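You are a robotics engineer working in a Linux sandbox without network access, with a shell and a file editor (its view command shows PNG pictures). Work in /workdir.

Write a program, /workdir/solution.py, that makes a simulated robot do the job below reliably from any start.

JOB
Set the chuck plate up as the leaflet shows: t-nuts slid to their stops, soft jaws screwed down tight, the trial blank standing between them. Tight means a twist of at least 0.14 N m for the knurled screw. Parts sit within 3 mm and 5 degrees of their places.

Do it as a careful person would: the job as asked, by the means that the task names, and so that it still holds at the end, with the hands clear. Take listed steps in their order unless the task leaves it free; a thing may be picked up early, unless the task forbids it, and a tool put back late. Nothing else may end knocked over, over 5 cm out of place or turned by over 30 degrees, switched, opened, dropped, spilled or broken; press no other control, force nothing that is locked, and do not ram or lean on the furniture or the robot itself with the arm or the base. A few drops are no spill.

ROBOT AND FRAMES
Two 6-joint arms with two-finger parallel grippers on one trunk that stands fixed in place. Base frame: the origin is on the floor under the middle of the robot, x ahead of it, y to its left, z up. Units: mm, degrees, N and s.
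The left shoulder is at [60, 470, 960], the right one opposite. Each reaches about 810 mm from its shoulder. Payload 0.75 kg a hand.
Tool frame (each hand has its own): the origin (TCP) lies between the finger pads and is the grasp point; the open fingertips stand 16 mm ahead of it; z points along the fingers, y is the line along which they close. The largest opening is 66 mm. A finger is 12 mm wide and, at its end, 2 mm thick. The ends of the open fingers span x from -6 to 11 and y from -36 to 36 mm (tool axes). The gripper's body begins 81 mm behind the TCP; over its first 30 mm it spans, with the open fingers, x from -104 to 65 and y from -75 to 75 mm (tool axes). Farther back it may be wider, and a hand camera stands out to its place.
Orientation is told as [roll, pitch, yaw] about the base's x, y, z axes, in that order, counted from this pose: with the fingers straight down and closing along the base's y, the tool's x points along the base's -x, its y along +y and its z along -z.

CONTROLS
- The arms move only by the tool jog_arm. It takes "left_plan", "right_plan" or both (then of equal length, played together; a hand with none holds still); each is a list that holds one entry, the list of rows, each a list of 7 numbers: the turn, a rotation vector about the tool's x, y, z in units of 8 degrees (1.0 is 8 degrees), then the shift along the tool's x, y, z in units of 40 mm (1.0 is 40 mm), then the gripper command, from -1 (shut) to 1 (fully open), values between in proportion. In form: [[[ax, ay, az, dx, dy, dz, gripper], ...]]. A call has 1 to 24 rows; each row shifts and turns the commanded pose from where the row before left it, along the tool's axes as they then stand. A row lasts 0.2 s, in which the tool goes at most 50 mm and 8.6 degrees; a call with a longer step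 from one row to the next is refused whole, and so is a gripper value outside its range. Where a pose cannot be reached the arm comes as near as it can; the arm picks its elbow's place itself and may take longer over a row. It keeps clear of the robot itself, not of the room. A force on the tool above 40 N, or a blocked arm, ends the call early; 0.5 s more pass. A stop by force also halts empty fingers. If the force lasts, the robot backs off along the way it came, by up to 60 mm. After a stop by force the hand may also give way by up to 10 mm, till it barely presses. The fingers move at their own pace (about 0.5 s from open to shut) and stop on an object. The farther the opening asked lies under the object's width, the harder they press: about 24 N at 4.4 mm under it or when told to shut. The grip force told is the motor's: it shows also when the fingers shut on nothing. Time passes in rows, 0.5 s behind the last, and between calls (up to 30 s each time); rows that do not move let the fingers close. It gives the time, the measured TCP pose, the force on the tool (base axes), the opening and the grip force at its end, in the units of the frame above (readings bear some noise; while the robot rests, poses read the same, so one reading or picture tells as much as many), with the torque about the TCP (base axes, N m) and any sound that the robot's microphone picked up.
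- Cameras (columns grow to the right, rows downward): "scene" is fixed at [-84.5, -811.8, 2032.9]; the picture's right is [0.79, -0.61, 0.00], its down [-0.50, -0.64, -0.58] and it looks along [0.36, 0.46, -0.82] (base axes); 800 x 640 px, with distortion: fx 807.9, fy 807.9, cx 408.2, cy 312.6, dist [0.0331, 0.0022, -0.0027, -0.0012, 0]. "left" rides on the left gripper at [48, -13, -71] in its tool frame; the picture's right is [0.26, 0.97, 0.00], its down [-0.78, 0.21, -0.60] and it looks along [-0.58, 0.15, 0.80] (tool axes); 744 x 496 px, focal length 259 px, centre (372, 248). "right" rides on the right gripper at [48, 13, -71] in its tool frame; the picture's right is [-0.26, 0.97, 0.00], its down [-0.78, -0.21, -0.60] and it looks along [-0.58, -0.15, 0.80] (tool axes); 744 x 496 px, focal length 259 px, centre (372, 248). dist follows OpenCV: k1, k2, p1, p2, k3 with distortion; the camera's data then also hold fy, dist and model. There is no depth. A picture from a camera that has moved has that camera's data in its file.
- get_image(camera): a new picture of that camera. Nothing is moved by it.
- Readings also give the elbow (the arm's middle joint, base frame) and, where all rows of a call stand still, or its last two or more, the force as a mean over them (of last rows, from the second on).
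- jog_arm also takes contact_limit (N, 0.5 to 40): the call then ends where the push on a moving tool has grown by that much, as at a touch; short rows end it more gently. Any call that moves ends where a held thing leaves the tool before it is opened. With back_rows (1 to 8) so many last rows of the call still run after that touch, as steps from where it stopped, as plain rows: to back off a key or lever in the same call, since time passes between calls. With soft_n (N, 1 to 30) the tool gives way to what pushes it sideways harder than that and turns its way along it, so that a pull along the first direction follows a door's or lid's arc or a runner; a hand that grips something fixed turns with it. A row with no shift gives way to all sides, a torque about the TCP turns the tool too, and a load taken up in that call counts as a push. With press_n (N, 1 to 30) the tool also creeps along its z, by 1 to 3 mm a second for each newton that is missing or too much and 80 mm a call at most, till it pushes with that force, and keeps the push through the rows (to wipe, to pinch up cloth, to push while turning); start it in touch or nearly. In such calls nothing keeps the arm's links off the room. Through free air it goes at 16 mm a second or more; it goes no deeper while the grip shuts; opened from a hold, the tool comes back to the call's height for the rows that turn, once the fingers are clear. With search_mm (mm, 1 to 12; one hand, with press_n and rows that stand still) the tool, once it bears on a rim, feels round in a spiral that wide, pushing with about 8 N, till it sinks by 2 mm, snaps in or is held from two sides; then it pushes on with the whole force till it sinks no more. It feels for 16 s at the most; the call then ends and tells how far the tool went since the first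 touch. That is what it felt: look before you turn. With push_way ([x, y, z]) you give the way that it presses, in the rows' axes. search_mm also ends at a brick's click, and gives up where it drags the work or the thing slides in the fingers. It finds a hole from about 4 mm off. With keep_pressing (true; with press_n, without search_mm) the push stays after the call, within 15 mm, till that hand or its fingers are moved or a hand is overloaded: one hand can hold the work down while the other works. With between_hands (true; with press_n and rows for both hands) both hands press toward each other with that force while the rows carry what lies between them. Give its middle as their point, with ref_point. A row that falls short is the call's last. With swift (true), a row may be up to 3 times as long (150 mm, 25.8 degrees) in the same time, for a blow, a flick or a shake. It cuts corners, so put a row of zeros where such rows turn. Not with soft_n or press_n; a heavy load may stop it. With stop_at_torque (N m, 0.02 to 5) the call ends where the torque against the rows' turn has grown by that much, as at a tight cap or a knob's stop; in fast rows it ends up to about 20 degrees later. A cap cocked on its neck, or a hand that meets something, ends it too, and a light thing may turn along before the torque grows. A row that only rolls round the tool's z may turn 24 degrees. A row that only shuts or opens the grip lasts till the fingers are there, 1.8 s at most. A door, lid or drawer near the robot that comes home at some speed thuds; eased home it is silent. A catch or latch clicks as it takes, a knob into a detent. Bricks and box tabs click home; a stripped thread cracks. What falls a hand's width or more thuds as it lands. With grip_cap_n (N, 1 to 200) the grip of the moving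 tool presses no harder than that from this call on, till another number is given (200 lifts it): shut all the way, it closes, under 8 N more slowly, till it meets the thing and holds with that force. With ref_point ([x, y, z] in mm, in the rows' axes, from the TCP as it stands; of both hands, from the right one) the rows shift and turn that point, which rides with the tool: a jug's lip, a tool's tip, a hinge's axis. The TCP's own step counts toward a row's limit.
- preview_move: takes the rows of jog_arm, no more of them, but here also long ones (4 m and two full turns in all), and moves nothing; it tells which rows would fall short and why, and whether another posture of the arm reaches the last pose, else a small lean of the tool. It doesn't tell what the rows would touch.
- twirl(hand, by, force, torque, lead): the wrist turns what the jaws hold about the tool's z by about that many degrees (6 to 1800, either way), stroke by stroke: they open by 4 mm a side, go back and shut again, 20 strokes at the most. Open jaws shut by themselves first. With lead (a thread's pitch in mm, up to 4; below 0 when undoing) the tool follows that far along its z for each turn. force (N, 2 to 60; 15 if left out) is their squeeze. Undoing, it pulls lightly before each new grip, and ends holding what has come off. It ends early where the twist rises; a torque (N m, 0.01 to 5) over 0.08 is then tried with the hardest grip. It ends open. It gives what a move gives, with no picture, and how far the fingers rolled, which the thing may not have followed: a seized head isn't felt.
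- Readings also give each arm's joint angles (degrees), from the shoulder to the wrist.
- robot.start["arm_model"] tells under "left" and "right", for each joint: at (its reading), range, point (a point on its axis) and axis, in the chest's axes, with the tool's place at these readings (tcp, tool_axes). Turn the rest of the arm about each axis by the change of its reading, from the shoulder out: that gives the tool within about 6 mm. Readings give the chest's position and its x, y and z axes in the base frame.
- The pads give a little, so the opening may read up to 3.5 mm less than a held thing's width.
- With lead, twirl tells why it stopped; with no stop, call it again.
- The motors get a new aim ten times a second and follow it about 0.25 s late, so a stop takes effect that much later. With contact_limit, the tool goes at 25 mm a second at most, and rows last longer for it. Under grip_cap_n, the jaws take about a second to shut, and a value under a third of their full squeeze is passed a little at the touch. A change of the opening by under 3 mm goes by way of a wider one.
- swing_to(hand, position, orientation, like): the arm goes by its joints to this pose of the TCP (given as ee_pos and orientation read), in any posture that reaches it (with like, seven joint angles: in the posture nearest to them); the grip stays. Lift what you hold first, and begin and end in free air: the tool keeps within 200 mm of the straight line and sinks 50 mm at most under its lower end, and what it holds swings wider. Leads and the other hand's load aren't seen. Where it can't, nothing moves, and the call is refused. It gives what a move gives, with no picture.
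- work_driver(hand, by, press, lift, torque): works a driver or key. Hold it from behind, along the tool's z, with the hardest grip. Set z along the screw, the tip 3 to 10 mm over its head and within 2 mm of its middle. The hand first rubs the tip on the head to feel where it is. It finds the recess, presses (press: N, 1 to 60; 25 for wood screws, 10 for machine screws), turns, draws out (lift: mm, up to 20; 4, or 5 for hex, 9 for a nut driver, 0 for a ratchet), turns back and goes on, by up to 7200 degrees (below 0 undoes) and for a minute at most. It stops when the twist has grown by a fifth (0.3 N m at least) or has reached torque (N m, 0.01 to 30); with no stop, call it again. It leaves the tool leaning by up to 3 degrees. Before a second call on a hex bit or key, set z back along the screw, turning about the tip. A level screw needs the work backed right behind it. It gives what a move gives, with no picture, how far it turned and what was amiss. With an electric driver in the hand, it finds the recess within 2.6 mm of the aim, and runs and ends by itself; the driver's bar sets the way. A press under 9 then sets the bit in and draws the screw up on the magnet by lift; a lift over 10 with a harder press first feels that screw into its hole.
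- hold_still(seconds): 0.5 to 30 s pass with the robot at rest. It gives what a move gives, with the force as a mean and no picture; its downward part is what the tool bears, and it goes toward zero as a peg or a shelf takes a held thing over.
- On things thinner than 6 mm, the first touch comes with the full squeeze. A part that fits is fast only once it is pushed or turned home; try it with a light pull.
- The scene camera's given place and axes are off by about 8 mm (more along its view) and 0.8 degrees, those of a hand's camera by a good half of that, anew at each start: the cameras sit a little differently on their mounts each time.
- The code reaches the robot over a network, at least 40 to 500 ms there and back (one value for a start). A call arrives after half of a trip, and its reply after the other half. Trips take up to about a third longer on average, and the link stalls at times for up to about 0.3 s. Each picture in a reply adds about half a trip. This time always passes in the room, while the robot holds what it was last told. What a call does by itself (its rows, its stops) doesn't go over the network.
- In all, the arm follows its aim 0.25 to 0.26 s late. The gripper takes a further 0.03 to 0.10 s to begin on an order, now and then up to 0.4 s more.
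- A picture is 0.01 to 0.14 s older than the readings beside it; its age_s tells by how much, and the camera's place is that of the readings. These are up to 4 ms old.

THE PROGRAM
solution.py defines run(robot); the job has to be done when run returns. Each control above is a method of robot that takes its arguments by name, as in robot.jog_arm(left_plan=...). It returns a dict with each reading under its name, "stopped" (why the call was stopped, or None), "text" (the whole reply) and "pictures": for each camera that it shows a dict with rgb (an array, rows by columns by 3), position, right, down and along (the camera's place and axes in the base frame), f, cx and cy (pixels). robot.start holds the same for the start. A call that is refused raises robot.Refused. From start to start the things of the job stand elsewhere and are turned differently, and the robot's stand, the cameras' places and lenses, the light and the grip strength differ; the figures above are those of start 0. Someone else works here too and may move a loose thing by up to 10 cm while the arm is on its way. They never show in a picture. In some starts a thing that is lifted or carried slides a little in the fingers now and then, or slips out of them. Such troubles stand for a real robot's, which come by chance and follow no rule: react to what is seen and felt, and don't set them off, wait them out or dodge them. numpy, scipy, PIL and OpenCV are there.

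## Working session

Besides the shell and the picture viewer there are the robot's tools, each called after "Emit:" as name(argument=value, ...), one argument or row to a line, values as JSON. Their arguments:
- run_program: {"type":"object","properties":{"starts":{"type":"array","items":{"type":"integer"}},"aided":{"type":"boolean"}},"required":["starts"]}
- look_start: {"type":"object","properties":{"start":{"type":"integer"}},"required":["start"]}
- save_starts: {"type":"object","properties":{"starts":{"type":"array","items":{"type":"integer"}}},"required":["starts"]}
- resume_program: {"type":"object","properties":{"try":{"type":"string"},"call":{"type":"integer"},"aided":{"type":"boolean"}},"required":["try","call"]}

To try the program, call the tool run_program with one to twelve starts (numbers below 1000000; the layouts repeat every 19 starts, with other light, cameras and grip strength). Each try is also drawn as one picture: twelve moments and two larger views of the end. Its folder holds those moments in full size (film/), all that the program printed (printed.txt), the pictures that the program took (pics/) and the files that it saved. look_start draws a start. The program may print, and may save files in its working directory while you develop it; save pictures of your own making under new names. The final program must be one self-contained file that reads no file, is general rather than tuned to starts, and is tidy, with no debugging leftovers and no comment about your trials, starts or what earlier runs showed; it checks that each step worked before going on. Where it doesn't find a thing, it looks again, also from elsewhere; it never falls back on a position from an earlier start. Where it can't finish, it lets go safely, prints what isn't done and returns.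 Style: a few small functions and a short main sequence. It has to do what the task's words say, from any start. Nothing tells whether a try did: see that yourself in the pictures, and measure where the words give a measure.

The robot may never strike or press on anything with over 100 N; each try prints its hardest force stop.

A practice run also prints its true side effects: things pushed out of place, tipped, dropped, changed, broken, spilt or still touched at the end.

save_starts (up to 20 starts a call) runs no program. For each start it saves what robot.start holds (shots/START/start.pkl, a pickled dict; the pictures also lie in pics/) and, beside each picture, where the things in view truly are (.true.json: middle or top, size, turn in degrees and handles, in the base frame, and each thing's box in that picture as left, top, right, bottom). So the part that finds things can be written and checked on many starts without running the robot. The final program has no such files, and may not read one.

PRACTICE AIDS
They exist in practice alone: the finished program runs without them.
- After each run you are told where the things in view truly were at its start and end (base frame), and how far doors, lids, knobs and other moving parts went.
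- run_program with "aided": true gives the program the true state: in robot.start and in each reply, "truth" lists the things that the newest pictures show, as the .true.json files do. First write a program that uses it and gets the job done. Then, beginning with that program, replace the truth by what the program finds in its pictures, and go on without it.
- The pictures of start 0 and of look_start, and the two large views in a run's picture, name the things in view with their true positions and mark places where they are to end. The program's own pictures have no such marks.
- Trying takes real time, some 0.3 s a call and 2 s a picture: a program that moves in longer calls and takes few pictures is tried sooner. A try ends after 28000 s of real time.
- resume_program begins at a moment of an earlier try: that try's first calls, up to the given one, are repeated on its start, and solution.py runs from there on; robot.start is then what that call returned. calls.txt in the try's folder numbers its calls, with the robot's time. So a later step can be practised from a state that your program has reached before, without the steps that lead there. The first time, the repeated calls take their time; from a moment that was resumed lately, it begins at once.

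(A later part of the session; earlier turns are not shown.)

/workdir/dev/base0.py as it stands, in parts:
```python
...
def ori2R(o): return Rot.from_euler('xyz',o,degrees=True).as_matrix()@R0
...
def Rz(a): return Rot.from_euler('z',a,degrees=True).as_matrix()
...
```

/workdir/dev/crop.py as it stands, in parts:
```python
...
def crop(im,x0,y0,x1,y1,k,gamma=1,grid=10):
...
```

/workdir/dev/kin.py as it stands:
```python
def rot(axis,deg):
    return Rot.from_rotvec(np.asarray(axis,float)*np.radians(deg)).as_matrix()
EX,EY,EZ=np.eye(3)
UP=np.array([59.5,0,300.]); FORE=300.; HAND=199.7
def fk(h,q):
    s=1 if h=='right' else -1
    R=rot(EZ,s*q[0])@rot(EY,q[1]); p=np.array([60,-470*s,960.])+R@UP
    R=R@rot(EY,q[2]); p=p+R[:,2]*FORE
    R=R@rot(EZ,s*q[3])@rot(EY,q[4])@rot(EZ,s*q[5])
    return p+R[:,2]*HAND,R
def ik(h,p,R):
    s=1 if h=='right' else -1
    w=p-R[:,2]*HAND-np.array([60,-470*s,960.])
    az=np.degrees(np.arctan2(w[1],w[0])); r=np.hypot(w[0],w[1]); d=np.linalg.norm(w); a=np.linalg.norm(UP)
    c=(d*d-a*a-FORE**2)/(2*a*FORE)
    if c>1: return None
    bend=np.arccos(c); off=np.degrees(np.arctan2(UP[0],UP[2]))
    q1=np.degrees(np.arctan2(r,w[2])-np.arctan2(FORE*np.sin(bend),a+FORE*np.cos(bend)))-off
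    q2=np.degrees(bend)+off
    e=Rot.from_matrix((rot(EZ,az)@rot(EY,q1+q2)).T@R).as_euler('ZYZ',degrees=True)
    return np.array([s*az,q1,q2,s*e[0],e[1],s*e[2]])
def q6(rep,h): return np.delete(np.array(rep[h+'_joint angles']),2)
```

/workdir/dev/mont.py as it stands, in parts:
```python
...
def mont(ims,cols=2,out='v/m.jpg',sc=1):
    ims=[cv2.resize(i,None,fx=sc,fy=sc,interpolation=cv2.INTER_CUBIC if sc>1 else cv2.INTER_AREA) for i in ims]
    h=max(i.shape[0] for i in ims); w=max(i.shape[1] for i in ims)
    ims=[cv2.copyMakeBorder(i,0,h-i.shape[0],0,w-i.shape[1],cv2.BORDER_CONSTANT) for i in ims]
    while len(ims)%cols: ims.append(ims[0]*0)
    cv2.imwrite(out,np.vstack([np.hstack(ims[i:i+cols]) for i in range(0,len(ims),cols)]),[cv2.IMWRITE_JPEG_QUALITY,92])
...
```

```bash
cd /workdir; cat > dev/v1.py <<'EOF'
import numpy as np, cv2, pickle, sys
from scipy.spatial.transform import Rotation as Rot
from scipy.optimize import least_squares
from scipy import ndimage as ndi
sys.path.insert(0,'dev'); from mont import mont; from crop import crop
np.set_printoptions(suppress=True,linewidth=200,precision=2)
exec(open('dev/base0.py').read()); exec(open('dev/kin.py').read())
def pose(p,R=np.eye(3)):
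    T=np.eye(4); T[:3,:3]=R; T[:3,3]=p; return T
def inv(T): return pose(-T[:3,:3].T@T[:3,3],T[:3,:3].T)
def apply(T,X): return np.asarray(X,float)@T[:3,:3].T+T[:3,3]
def twist(x): return pose(x[:3],Rot.from_rotvec(x[3:6],degrees=True).as_matrix())
def untwist(T): return np.r_[T[:3,3],Rot.from_matrix(T[:3,:3]).as_rotvec(degrees=True)]
def flat(x,y,z,yaw): return pose([x,y,z],Rz(yaw))
class View:
    def __init__(s,p):
        s.rgb=p['rgb']; s.f=p['f']; s.c=np.array([p['cx'],p['cy']])
        s.read=pose(p['position'],Rot.from_matrix(np.array([p['right'],p['down'],p['along']]).T).as_matrix())
        s.log=np.log(s.rgb.astype(np.float32).mean(2)+8)
    def pix(s,X): return X[...,:2]/np.maximum(X[...,2:],1)*s.f+s.c
    def rect(s,img,T,half,k):
        g=np.arange(-half*k,half*k+1)/k; X=np.stack([*np.meshgrid(g,g),np.zeros((len(g),)*2)],-1)
        uv=s.pix(apply(T,X)).astype(np.float32)
        return cv2.remap(img,uv[...,0],uv[...,1],cv2.INTER_CUBIC)
RINGS=np.array([[72*np.cos(a)+17*np.cos(a+b),72*np.sin(a)+17*np.sin(a+b),0] for a in np.radians([60,180,300]) for b in np.radians([45,135,225,315])])
def find_rings(v,T,half,k=3,thr=.72):
    top=v.rect(v.log,T,half,k); n=int(4.2*k); y,x=np.mgrid[-n:n+1,-n:n+1]/k; r=np.hypot(x,y)
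    m=(r<4.2).astype(np.float32); t=-np.exp(-((r-2.3)/0.75)**2); t=((t-t[m>0].mean())*m); t=(t/np.linalg.norm(t)).astype(np.float32)
    top=top-top.mean()
    f=lambda a,b:cv2.filter2D(a,-1,b)
    var=f(top*top,m)-f(top,m)**2/m.sum(); s=f(top,t)/np.sqrt(np.maximum(var,0)+m.sum()*.015**2)
    ys,xs=np.nonzero((s==cv2.dilate(s,np.ones((15,15))))[1:-1,1:-1]&(s[1:-1,1:-1]>thr)); ys+=1; xs+=1
    dx=(s[ys,xs+1]-s[ys,xs-1])/2/(2*s[ys,xs]-s[ys,xs+1]-s[ys,xs-1]); dy=(s[ys+1,xs]-s[ys-1,xs])/2/(2*s[ys,xs]-s[ys+1,xs]-s[ys-1,xs])
    return np.c_[(xs+dx)/k-half,(ys+dy)/k-half,xs*0],s[ys,xs]
def plate_pose(v,T):
    P,sc=find_rings(v,T,135,thr=.6)
    if len(P)<4: return None
    z=P[:,0]+1j*P[:,1]; M=RINGS[:,0]+1j*RINGS[:,1]; best=None
    for i in range(len(z)):
        for j in range(i):
            a=(z[i]-z[j])/(M[:,None]-M+1e-9); b=z[i]-a*M[:,None]
            ok=(abs(abs(a)-1)<.15)&(abs(np.angle(a))<.3)&(abs(b)<45)
            for aa,bb in zip(a[ok],b[ok]):
                d=abs(z[:,None]-(aa*M+bb)); s=np.maximum(0,1-(d.min(0)/7)**2).sum()
                if best is None or s>best[0]: best=s,d
    if best is None: return None
    d=best[1]; ids=np.nonzero(d.min(0)<7)[0]; uv=v.pix(apply(T,P[d.argmin(0)[ids]]))
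    for it in range(2):
        if len(ids)<4: return None
        T0=T; r=least_squares(lambda x:np.r_[(v.pix(apply(T0@twist(x),RINGS[ids]))-uv).ravel(),x*.003],np.zeros(6),loss='cauchy',f_scale=[1,.2][it])
        T=T0@twist(r.x)
        if it==0:
            P,sc=find_rings(v,T,100); d=np.linalg.norm(P[:,None]-RINGS,axis=2)
            if len(P)==0: return None
            ids=np.nonzero(d.min(0)<2.5)[0]; uv=v.pix(apply(T,P[d.argmin(0)[ids]]))
    e=np.linalg.norm(r.fun[:-6].reshape(-1,2),axis=1)
    return T,ids[e<.5],uv[e<.5],e
EOF
cat > dev/k1.py <<'EOF'
exec(open('dev/v1.py').read())
out={}
for s in(2,5,7,17):
    L=pickle.load(open(f'runs/007_start{s}/log.pkl','rb')); pl=L[0][1]['bare chuck plate'][0]; W=flat(*pl['centre'][:2],766.4,pl['yaw'])
    for l in L[1:]:
        if not l[0].startswith('plate'): continue
        h=l[0].split('_')[1]; v=View(l[1]['pictures'][h]); r=plate_pose(v,inv(v.read)@W)
        if r is None: print(s,h,'none'); continue
        T,ids,uv,e=r; cam=W@inv(T)
        print(s,h,q6(l[2],h).round(),len(ids),e.max().round(2),cam[:3,3]-v.read[:3,3],Rot.from_matrix(cam[:3,:3]@v.read[:3,:3].T).as_rotvec(degrees=True))
        out.setdefault((s,h),[]).append(dict(T=T,ids=ids,uv=uv,read=v.read,rep=l[2],W=W,cp=l[3],cR=l[4]))
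pickle.dump(out,open('dev/kobs.pkl','wb'))
EOF
python3 dev/k1.py | head -64
```

```text
2 left [  51.   49.   47.   -1.   84. -120.] 8 0.09 [-3.64 -4.49 -0.64] [ 1.86 -1.7  -0.26]
2 left [  46.   40.   67.   -6.   72. -108.] 10 0.34 [-2.4  -5.09 -0.58] [ 1.87 -1.32 -0.58]
2 left [  37.   45.   61.   21.   82. -114.] 6 0.07 [-2.32 -4.52 -0.6 ] [ 2.2  -0.84 -0.74]
2 left [ 38.  35.  69.   2.  77. -99.] 12 0.11 [-1.51 -5.84 -0.62] [ 2.13 -1.05 -0.54]
2 left [ 54.  42.  60. -19.  87. -61.] 12 0.1 [ 0.16 -7.6  -0.6 ] [ 1.96 -1.49 -0.37]
2 left [ 45.  48.  44. -13.  94. -64.] 11 0.07 [ 0.33 -7.25 -0.51] [ 2.22 -1.2   0.01]
2 left [ 30.  27.  90.  28.  59. -86.] 12 0.1 [-0.98 -5.78 -1.03] [ 2.05 -0.49 -1.13]
2 left [ 41.  28.  87.   2.  63. -52.] 8 0.09 [ 0.57 -6.48 -0.56] [ 2.1  -1.01 -0.87]
2 left [ 33.  29.  86.  22.  49. -56.] 8 0.11 [ 0.5  -6.   -0.64] [ 1.97 -0.44 -1.  ]
2 left [ 41.  32.  86.  10.  48. -32.] 8 0.09 [ 1.97 -5.52 -1.11] [ 1.8  -0.66 -1.03]
2 left [ 43.  16. 112.  -2.  30.   4.] 6 0.06 [ 3.1  -4.32 -1.02] [ 1.44 -0.56 -1.3 ]
2 left [46. 38. 69. -9. 58. 32.] 4 0.01 [ 3.3  -4.37 -1.63] [ 1.7  -1.1  -0.56]
2 left [ 51.  40.  62. -14.  67.  54.] 8 0.11 [ 3.88 -3.3  -1.91] [ 1.61 -1.22 -0.42]
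2 left [ 51.  30.  89. -15.  56.  69.] 10 0.3 [ 4.3  -1.65 -1.31] [ 1.31 -0.98 -0.96]
2 left [51. 49. 42. -2. 89. 74.] 12 0.12 [ 3.52 -1.67 -4.37] [ 1.59 -1.23 -0.  ]
2 left [46. 36. 77. -5. 67. 74.] 5 0.04 [ 3.07 -0.56 -2.94] [ 1.49 -1.12 -0.78]
2 left [41. 35. 80.  3. 66. 70.] 4 0.02 [ 3.12 -0.38 -3.8 ] [ 1.65 -0.61 -0.87]
2 left [34. 37. 63. 10. 84. 64.] 7 0.07 [ 3.21 -0.28 -4.74] [ 1.65 -0.51 -0.41]
2 left [44. 37. 73. -1. 70. 76.] 4 0.03 [ 3.22 -0.91 -3.64] [ 1.73 -0.88 -0.7 ]
2 left [46. 38. 72. -7. 70. 96.] 6 0.05 [ 2.59 -0.23 -2.74] [ 1.6  -1.11 -0.7 ]
2 left [ 35.  39.  74.  24.  59. 105.] 10 0.11 [-1.85 -0.67 -6.36] [ 1.58 -0.7  -0.89]
2 left [ 41.  34.  82.   4.  62. 134.] 4 0.01 [-1.44  0.68 -3.61] [ 1.43 -1.01 -0.92]
2 right [61. 42. 59. -7. 60. 21.] 12 0.12 [-0.29 -5.79 -0.74] [ 4.31  3.21 -3.47]
2 right [53. 41. 63. -1. 58.  4.] 12 0.09 [ 0.55 -5.5  -1.31] [ 4.38  2.5  -3.94]
2 right [59. 48. 49. -2. 64.  8.] 10 0.11 [ 0.32 -5.76 -0.89] [ 4.25  3.06 -3.44]
2 right [ 53.  43.  64.   3.  56. -10.] 11 0.12 [ 1.83 -5.37 -1.65] [ 4.18  2.51 -4.28]
2 right [ 52.  53.  43.   8.  65. -23.] 10 0.09 [ 2.97 -5.36 -1.47] [ 4.26  2.69 -3.72]
2 right [ 53.  51.  52.  10.  59. -26.] 12 0.19 [ 3.13 -4.9  -0.96] [ 4.07  2.62 -4.19]
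2 right [ 54.  54.  46.  13.  59. -31.] 8 0.11 [ 3.7  -4.57 -0.98] [ 4.08  2.78 -4.1 ]
2 right [ 46.  54.  43.  18.  67. -46.] 10 0.07 [ 4.64 -5.03 -1.26] [ 4.09  2.33 -4.15]
5 left [  43.   52.   44.   12.   94. -132.] 8 0.14 [ 1.81 -3.05 -0.13] [-7.82  0.96 -5.57]
5 left [  51.   48.   51.   -0.   82. -120.] 8 0.09 [ 0.76 -2.38 -0.3 ] [-5.49  1.72 -6.44]
5 left [  46.   38.   71.   -6.   71. -108.] 10 0.12 [ 1.72  0.11 -1.44] [-4.9   1.46 -6.03]
5 left [ 53.  40.  64. -19.  86. -61.] 12 0.11 [ 2.26  3.42 -4.24] [-3.67  4.13 -6.61]
5 left [ 45.  46.  48. -13.  92. -64.] 12 0.1 [ 2.95  5.43 -4.  ] [-4.67  2.43 -7.15]
5 left [ 30.  26.  93.  28.  58. -87.] 12 0.1 [4.65 5.16 0.38] [-5.25 -4.62 -2.95]
5 left [ 35.  49.  44.   4.  86. -66.] 10 0.11 [ 2.15  6.46 -1.49] [-5.62 -1.39 -6.45]
5 left [ 40.  29.  88.   2.  63. -52.] 10 0.13 [ 0.97  4.86 -1.75] [-5.05 -0.89 -5.04]
5 left [ 33.  29.  88.  21.  49. -56.] 8 0.07 [2.81 7.74 0.8 ] [-3.4  -4.46 -3.28]
5 left [ 41.  30.  89.  10.  47. -32.] 9 0.08 [0.94 6.73 0.16] [-3.3  -2.97 -4.04]
5 left [ 43.  15. 113.  -2.  30.   4.] 6 0.05 [-2.25  6.53  1.54] [-1.2  -2.49 -3.55]
5 left [ 47.  37.  72. -10.  57.  32.] 6 0.05 [-5.    8.12  1.57] [-1.67 -0.27 -5.52]
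5 left [ 51.  38.  65. -14.  66.  54.] 11 0.18 [-7.38  6.36  1.63] [-1.12  0.99 -6.05]
5 left [ 51.  28.  91. -15.  56.  70.] 12 0.21 [-8.35  3.76  2.77] [-1.42  1.64 -5.1 ]
5 left [51. 46. 48. -2. 86. 74.] 11 0.13 [-8.33  5.09  4.84] [-3.3   1.5  -6.88]
5 left [41. 34. 82.  3. 66. 70.] 6 0.03 [-7.16  3.1   5.72] [-3.9   0.12 -5.16]
5 left [33. 36. 66. 10. 83. 63.] 7 0.07 [-6.28  5.73  6.74] [-5.24 -0.72 -5.82]
5 left [44. 36. 76. -2. 70. 76.] 6 0.03 [-8.29  3.1   5.3 ] [-3.55  0.98 -5.62]
5 left [40. 50. 46. -5. 83. 74.] 8 0.1 [-8.96  4.92  4.44] [-3.15  1.01 -6.73]
5 left [46. 39. 74. -7. 69. 96.] 5 0.03 [-8.17  1.37  5.15] [-3.16  2.19 -5.61]
5 left [ 35.  38.  77.  24.  58. 104.] 10 0.27 [-1.95  4.09 10.48] [-4.12 -2.62 -4.09]
5 left [ 40.  32.  84.   4.  61. 134.] 6 0.06 [-5.12 -1.57  7.09] [-3.87  0.28 -5.17]
5 right [61. 43. 58. -7. 61. 21.] 11 0.12 [5.41 1.81 0.89] [ 1.51  3.66 -6.55]
5 right [54. 41. 62. -2. 58.  4.] 10 0.11 [4.28 1.86 0.87] [ 1.32  3.76 -6.62]
5 right [49. 43. 58.  1. 56. -2.] 9 0.04 [3.37 1.83 0.92] [ 1.9   4.31 -6.2 ]
5 right [59. 50. 47. -3. 65.  8.] 12 0.12 [4.29 2.06 1.22] [ 1.17  3.87 -6.38]
5 right [55. 50. 53. -1. 66.  3.] 8 0.09 [3.96 2.2  1.18] [ 0.8   3.54 -6.72]
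5 right [54. 43. 63.  2. 57. -9.] 11 0.13 [2.43 2.17 0.66] [ 0.84  3.95 -6.62]
5 right [ 54.  49.  52.   9.  59. -26.] 11 0.15 [1.13 1.85 1.8 ] [ 0.35  4.61 -6.17]
5 right [ 54.  54.  45.  12.  59. -30.] 10 0.07 [0.99 1.32 1.76] [ 0.24  4.85 -5.91]
7 left [  52.   35.   76.   -7.   68. -105.] 7 0.05 [-1.71  5.55 -3.53] [-0.14  1.09  8.98]
7 left [  47.   40.   65.   -6.   73. -108.] 12 0.1 [-1.92  5.72 -3.94] [-0.38  1.18  8.94]
7 left [  39.   47.   57.   21.   84. -113.] 7 0.22 [-4.    3.2  -0.46] [3.   3.46 7.67]
7 left [ 40.  36.  67.   2.  78. -99.] 12 0.1 [-4.18  3.31 -3.09] [0.52 1.65 8.81]Exception ignored on flushing sys.stdout:
BrokenPipeError: [Errno 32] Broken pipe
```

```bash
cd /workdir; cat > dev/k2.py <<'EOF'
exec(open('dev/v1.py').read())
O=pickle.load(open('dev/kobs.pkl','rb'))
def cam0(h):
    s=1 if h=='left' else -1
    R=Rot.from_matrix(np.array([[0.257*s,0.966,0],[-0.775,0.206*s,-0.597],[-0.577,0.153*s,0.802]]).T).as_matrix()
    return pose([48,-13*s,-71],R)
def model(h,q,x,mode):
    dq=x[:6].copy()
    if 'g' in mode:
        a1=np.radians(q[1]+11.2); a2=np.radians(q[1]+q[2]); 
        p,R=fk(h,q); s=np.array([60,470 if h=='left' else -470]); 
        w=p-R[:,2]*HAND; u=(w[:2]-s); r=np.linalg.norm(u); u/=r
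        lh=(R[:2,2]@u)
        dq[1]+=x[12]*(r+60*lh-500)/500; dq[2]+=x[13]*(np.sin(a2)+.2*lh-1); dq[4]+=x[14]*lh
    T=pose(*fk(h,q+dq))
    if 'b' in mode: T=pose([60,470 if h=='left' else -470,960])@twist(x[15:21])@pose([-60,-470 if h=='left' else 470,-960])@T
    return T
for (s,h),obs in O.items():
  for mode in('','g','gb'):
    obs=[o for o in obs if len(o['ids'])>=6]
    Q=[ik(h,np.array(o['rep'][h+'_ee_pos']),ori2R(o['rep'][h+'_orientation'])) for o in obs]
    def res(x,raw=False):
        out=[]
        for o,q in zip(obs,Q):
            T=model(h,q,x,mode); C=T@cam0(h)@twist(x[6:12]); M=o['W']@inv(o['T'])
            out.append(np.r_[(C@inv(cam0(h)))[:3,3]-(M@inv(cam0(h)))[:3,3],Rot.from_matrix(C[:3,:3]@M[:3,:3].T).as_rotvec(degrees=True)*3])
        if raw: return np.array(out)
        return np.r_[np.ravel(out),x[:6]/10,x[6:9]/8,x[9:12]/1,x[12:15]/5,x[15:18]/10,x[18:]/3]
    r=least_squares(res,np.zeros(21)); e=res(r.x,True)
    print(s,h,mode,'dq',r.x[:6],'cam',r.x[6:12],'g',r.x[12:15],'b',r.x[15:],'rms',e.std(0)/[1,1,1,3,3,3])
EOF
python3 dev/k2.py
```

```text
2 left  dq [ 0.73  0.65 -0.63 -2.15  0.42  0.61] cam [-0.4   3.06  1.94  0.31  0.04  0.03] g [0. 0. 0.] b [0. 0. 0. 0. 0. 0.] rms [0.83 1.01 0.48 0.19 0.18 0.11]
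2 left g dq [ 0.72  0.68 -0.84 -2.14  0.51  0.6 ] cam [-0.43  2.97  2.11  0.29  0.04  0.03] g [ 0.26 -2.39  0.15] b [0. 0. 0. 0. 0. 0.] rms [0.66 0.87 0.53 0.2  0.2  0.13]
2 left gb dq [ 0.58  0.46  0.92 -1.92  0.16  0.46] cam [-0.45  3.52  1.48  0.32  0.03  0.03] g [ 0.28 -0.39 -0.54] b [ 3.53 -4.03 -3.54 -0.52 -0.9  -0.05] rms [0.49 0.53 0.33 0.14 0.13 0.09]
2 right  dq [-1.35 -2.1   2.16  4.14 -1.78  1.54] cam [ -4.9  -10.08   4.44  -0.26   0.08   0.16] g [0. 0. 0.] b [0. 0. 0. 0. 0. 0.] rms [0.65 0.72 0.39 0.1  0.18 0.18]
2 right g dq [-1.41 -2.37  2.26  4.25 -1.37  1.43] cam [ -4.66 -10.72   5.16  -0.21   0.02   0.12] g [ 0.68  1.01 -1.36] b [0. 0. 0. 0. 0. 0.] rms [0.58 0.73 0.33 0.1  0.17 0.17]
2 right gb dq [-1.32 -0.67  1.15  4.26 -0.98  1.48] cam [-5.47 -4.24  2.66  0.21 -0.05  0.07] g [ 0.94 -0.6  -1.85] b [-4.45 -2.07 -7.8   0.98 -0.74 -0.12] rms [0.57 0.68 0.31 0.08 0.1  0.16]
5 left  dq [-1.06 -1.77  2.6   4.24 -3.   -8.22] cam [-0.59 -2.55 -0.5  -0.63  0.57  0.53] g [0. 0. 0.] b [0. 0. 0. 0. 0. 0.] rms [1.42 1.28 0.81 0.23 0.16 0.18]
5 left g dq [-1.04 -1.82  3.01  4.21 -3.18 -8.19] cam [-0.54 -2.17 -0.95 -0.59  0.58  0.54] g [-0.19  3.56 -0.96] b [0. 0. 0. 0. 0. 0.] rms [1.01 1.01 0.66 0.28 0.19 0.22]
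5 left gb dq [-1.32  0.71 -0.12  4.36 -2.12 -8.54] cam [-0.29 -0.81 -2.88 -0.56  0.55  0.52] g [ 0.11 -0.56 -0.13] b [-8.64  2.87 -1.5  -0.4  -0.72  0.12] rms [0.36 0.42 0.33 0.13 0.14 0.08]
5 right  dq [-0.92 -0.23 -0.09  1.75  1.25  5.46] cam [-0.22  1.06  5.31  0.53  0.27  0.28] g [0. 0. 0.] b [0. 0. 0. 0. 0. 0.] rms [0.44 0.21 0.35 0.07 0.12 0.11]
5 right g dq [-0.85  0.07 -0.12  1.59  1.54  5.59] cam [-0.31  2.49  4.23  0.5   0.39  0.37] g [-0.97  1.47 -1.29] b [0. 0. 0. 0. 0. 0.] rms [0.45 0.18 0.26 0.07 0.1  0.1 ]
5 right gb dq [-0.78 -0.23  0.56  1.49  1.46  5.59] cam [-0.15  0.82  4.19  0.4   0.37  0.34] g [-0.56  1.12 -1.19] b [ 2.05  1.96 -0.4   0.32 -0.04 -0.07] rms [0.39 0.15 0.19 0.07 0.09 0.1 ]
7 left  dq [-0.57  0.46 -0.86  0.6   1.6   8.09] cam [ 1.29 -0.    3.96 -0.25 -0.05 -0.16] g [0. 0. 0.] b [0. 0. 0. 0. 0. 0.] rms [0.71 0.82 0.35 0.13 0.16 0.14]
7 left g dq [-0.58  0.46 -1.06  0.6   1.67  8.09] cam [ 1.25 -0.25  4.31 -0.27 -0.05 -0.16] g [ 0.31 -2.22  0.56] b [0. 0. 0. 0. 0. 0.] rms [0.53 0.59 0.45 0.14 0.17 0.16]
7 left gb dq [-0.31  0.33  0.37  0.61  1.16  8.29] cam [ 1.21  0.11  4.11 -0.28 -0.04 -0.15] g [ 0.3  -0.84  0.01] b [ 4.31 -1.15 -0.52 -0.45 -0.46  0.03] rms [0.46 0.38 0.3  0.13 0.13 0.1 ]
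7 right  dq [ 0.4   0.07  0.31 -1.1  -0.58  0.06] cam [-3.5   2.06  6.13 -0.13  0.12  0.15] g [0. 0. 0.] b [0. 0. 0. 0. 0. 0.] rms [0.35 0.35 0.44 0.08 0.11 0.08]
7 right g dq [ 0.4   0.16  0.26 -1.07 -0.69  0.05] cam [-3.58  2.15  6.01 -0.18  0.11  0.14] g [-0.16 -1.51  0.76] b [0. 0. 0. 0. 0. 0.] rms [0.33 0.27 0.37 0.1  0.1  0.07]
7 right gb dq [ 0.4  -0.04  0.63 -0.74 -0.5   0.02] cam [-3.66  2.11  5.75 -0.14  0.17  0.19] g [ 0.15 -1.4   0.42] b [ 1.44  0.75 -2.79  0.03 -0.51  0.04] rms [0.36 0.2  0.26 0.09 0.1  0.06]
17 left  dq [-0.84 -1.2   2.    3.3  -2.2   0.28] cam [ 3.52 -2.18  2.99  0.24  0.14  0.04] g [0. 0. 0.] b [0. 0. 0. 0. 0. 0.] rms [0.7  0.68 0.39 0.18 0.13 0.12]
17 left g dq [-0.83 -1.2   2.19  3.29 -2.26  0.3 ] cam [ 3.55 -1.92  2.67  0.26  0.15  0.05] g [-0.18  2.26 -0.7 ] b [0. 0. 0. 0. 0. 0.] rms [0.5  0.46 0.41 0.19 0.12 0.14]
17 left gb dq [-1.02  0.07  0.49  3.47 -1.56  0.02] cam [ 3.61 -1.5   1.92  0.28  0.13  0.03] g [-0.01  0.24 -0.24] b [-4.64  1.99 -1.36 -0.2  -0.44  0.09] rms [0.29 0.21 0.2  0.1  0.13 0.05]
17 right  dq [ 0.5  -0.    0.35 -1.37 -0.72 -0.5 ] cam [ 0.29 -1.48 -8.15 -0.16 -0.   -0.01] g [0. 0. 0.] b [0. 0. 0. 0. 0. 0.] rms [0.23 0.26 0.3  0.08 0.06 0.04]
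17 right g dq [ 0.5  -0.01  0.33 -1.38 -0.72 -0.5 ] cam [ 0.26 -1.62 -8.01 -0.16  0.   -0.01] g [-0.07  0.01  0.22] b [0. 0. 0. 0. 0. 0.] rms [0.23 0.22 0.29 0.08 0.07 0.04]
17 right gb dq [ 0.35  0.02  0.59 -1.04 -0.71 -0.7 ] cam [ 0.33 -1.51 -8.27 -0.1   0.07  0.04] g [ 0.18 -0.14  0.06] b [ 0.03  1.12 -1.38  0.04 -0.49  0.03] rms [0.1  0.14 0.18 0.08 0.04 0.03]
```

```bash
cd /workdir; cat > dev/t.py <<'EOF'
exec(open('dev/v1.py').read())
L=pickle.load(open(f'runs/007_start7/log.pkl','rb'))
D={l[0]:l for l in L[1:]}; print([(l[0],l[2]['left_finger_gap'],l[2]['right_finger_gap']) for l in L[1:] if not l[0].startswith('plate')])
g=lambda t:list(D[t][1]['pictures'].values())[0]['rgb'][...,::-1].copy()
mont([crop(g(t),230,140,510,290,3,.5) for t in('open_left','open_right','g0_left','g0_right','g-1_left','g-1_right')])
mont([crop(g(t),240,60,520,300,2,.7,0) for t in('hi t-nut_left','lo t-nut_left','lo knurled screw_left','lo soft jaw_right','hi trial blank_right','lo trial blank_right')],3,'v/m2.jpg')
EOF
python3 dev/t.py
```

```text
[('open_left', 66.1, 66.1), ('g0_left', 32.9, 66.1), ('g-1_left', 0.0, 66.1), ('hi t-nut_left', 65.9, 66.1), ('lo t-nut_left', 65.9, 66.1), ('hi t-nut_left', 65.9, 66.1), ('lo t-nut_left', 65.9, 66.1), ('hi knurled screw_left', 65.9, 66.1), ('lo knurled screw_left', 65.9, 66.1), ('open_right', 65.9, 66.1), ('g0_right', 65.9, 32.9), ('g-1_right', 65.9, 0.0), ('hi soft jaw_right', 65.9, 65.9), ('lo soft jaw_right', 65.9, 65.9), ('hi soft jaw_right', 65.9, 65.9), ('lo soft jaw_right', 65.9, 65.9), ('hi trial blank_right', 65.9, 65.9), ('lo trial blank_right', 65.9, 65.9)]
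```

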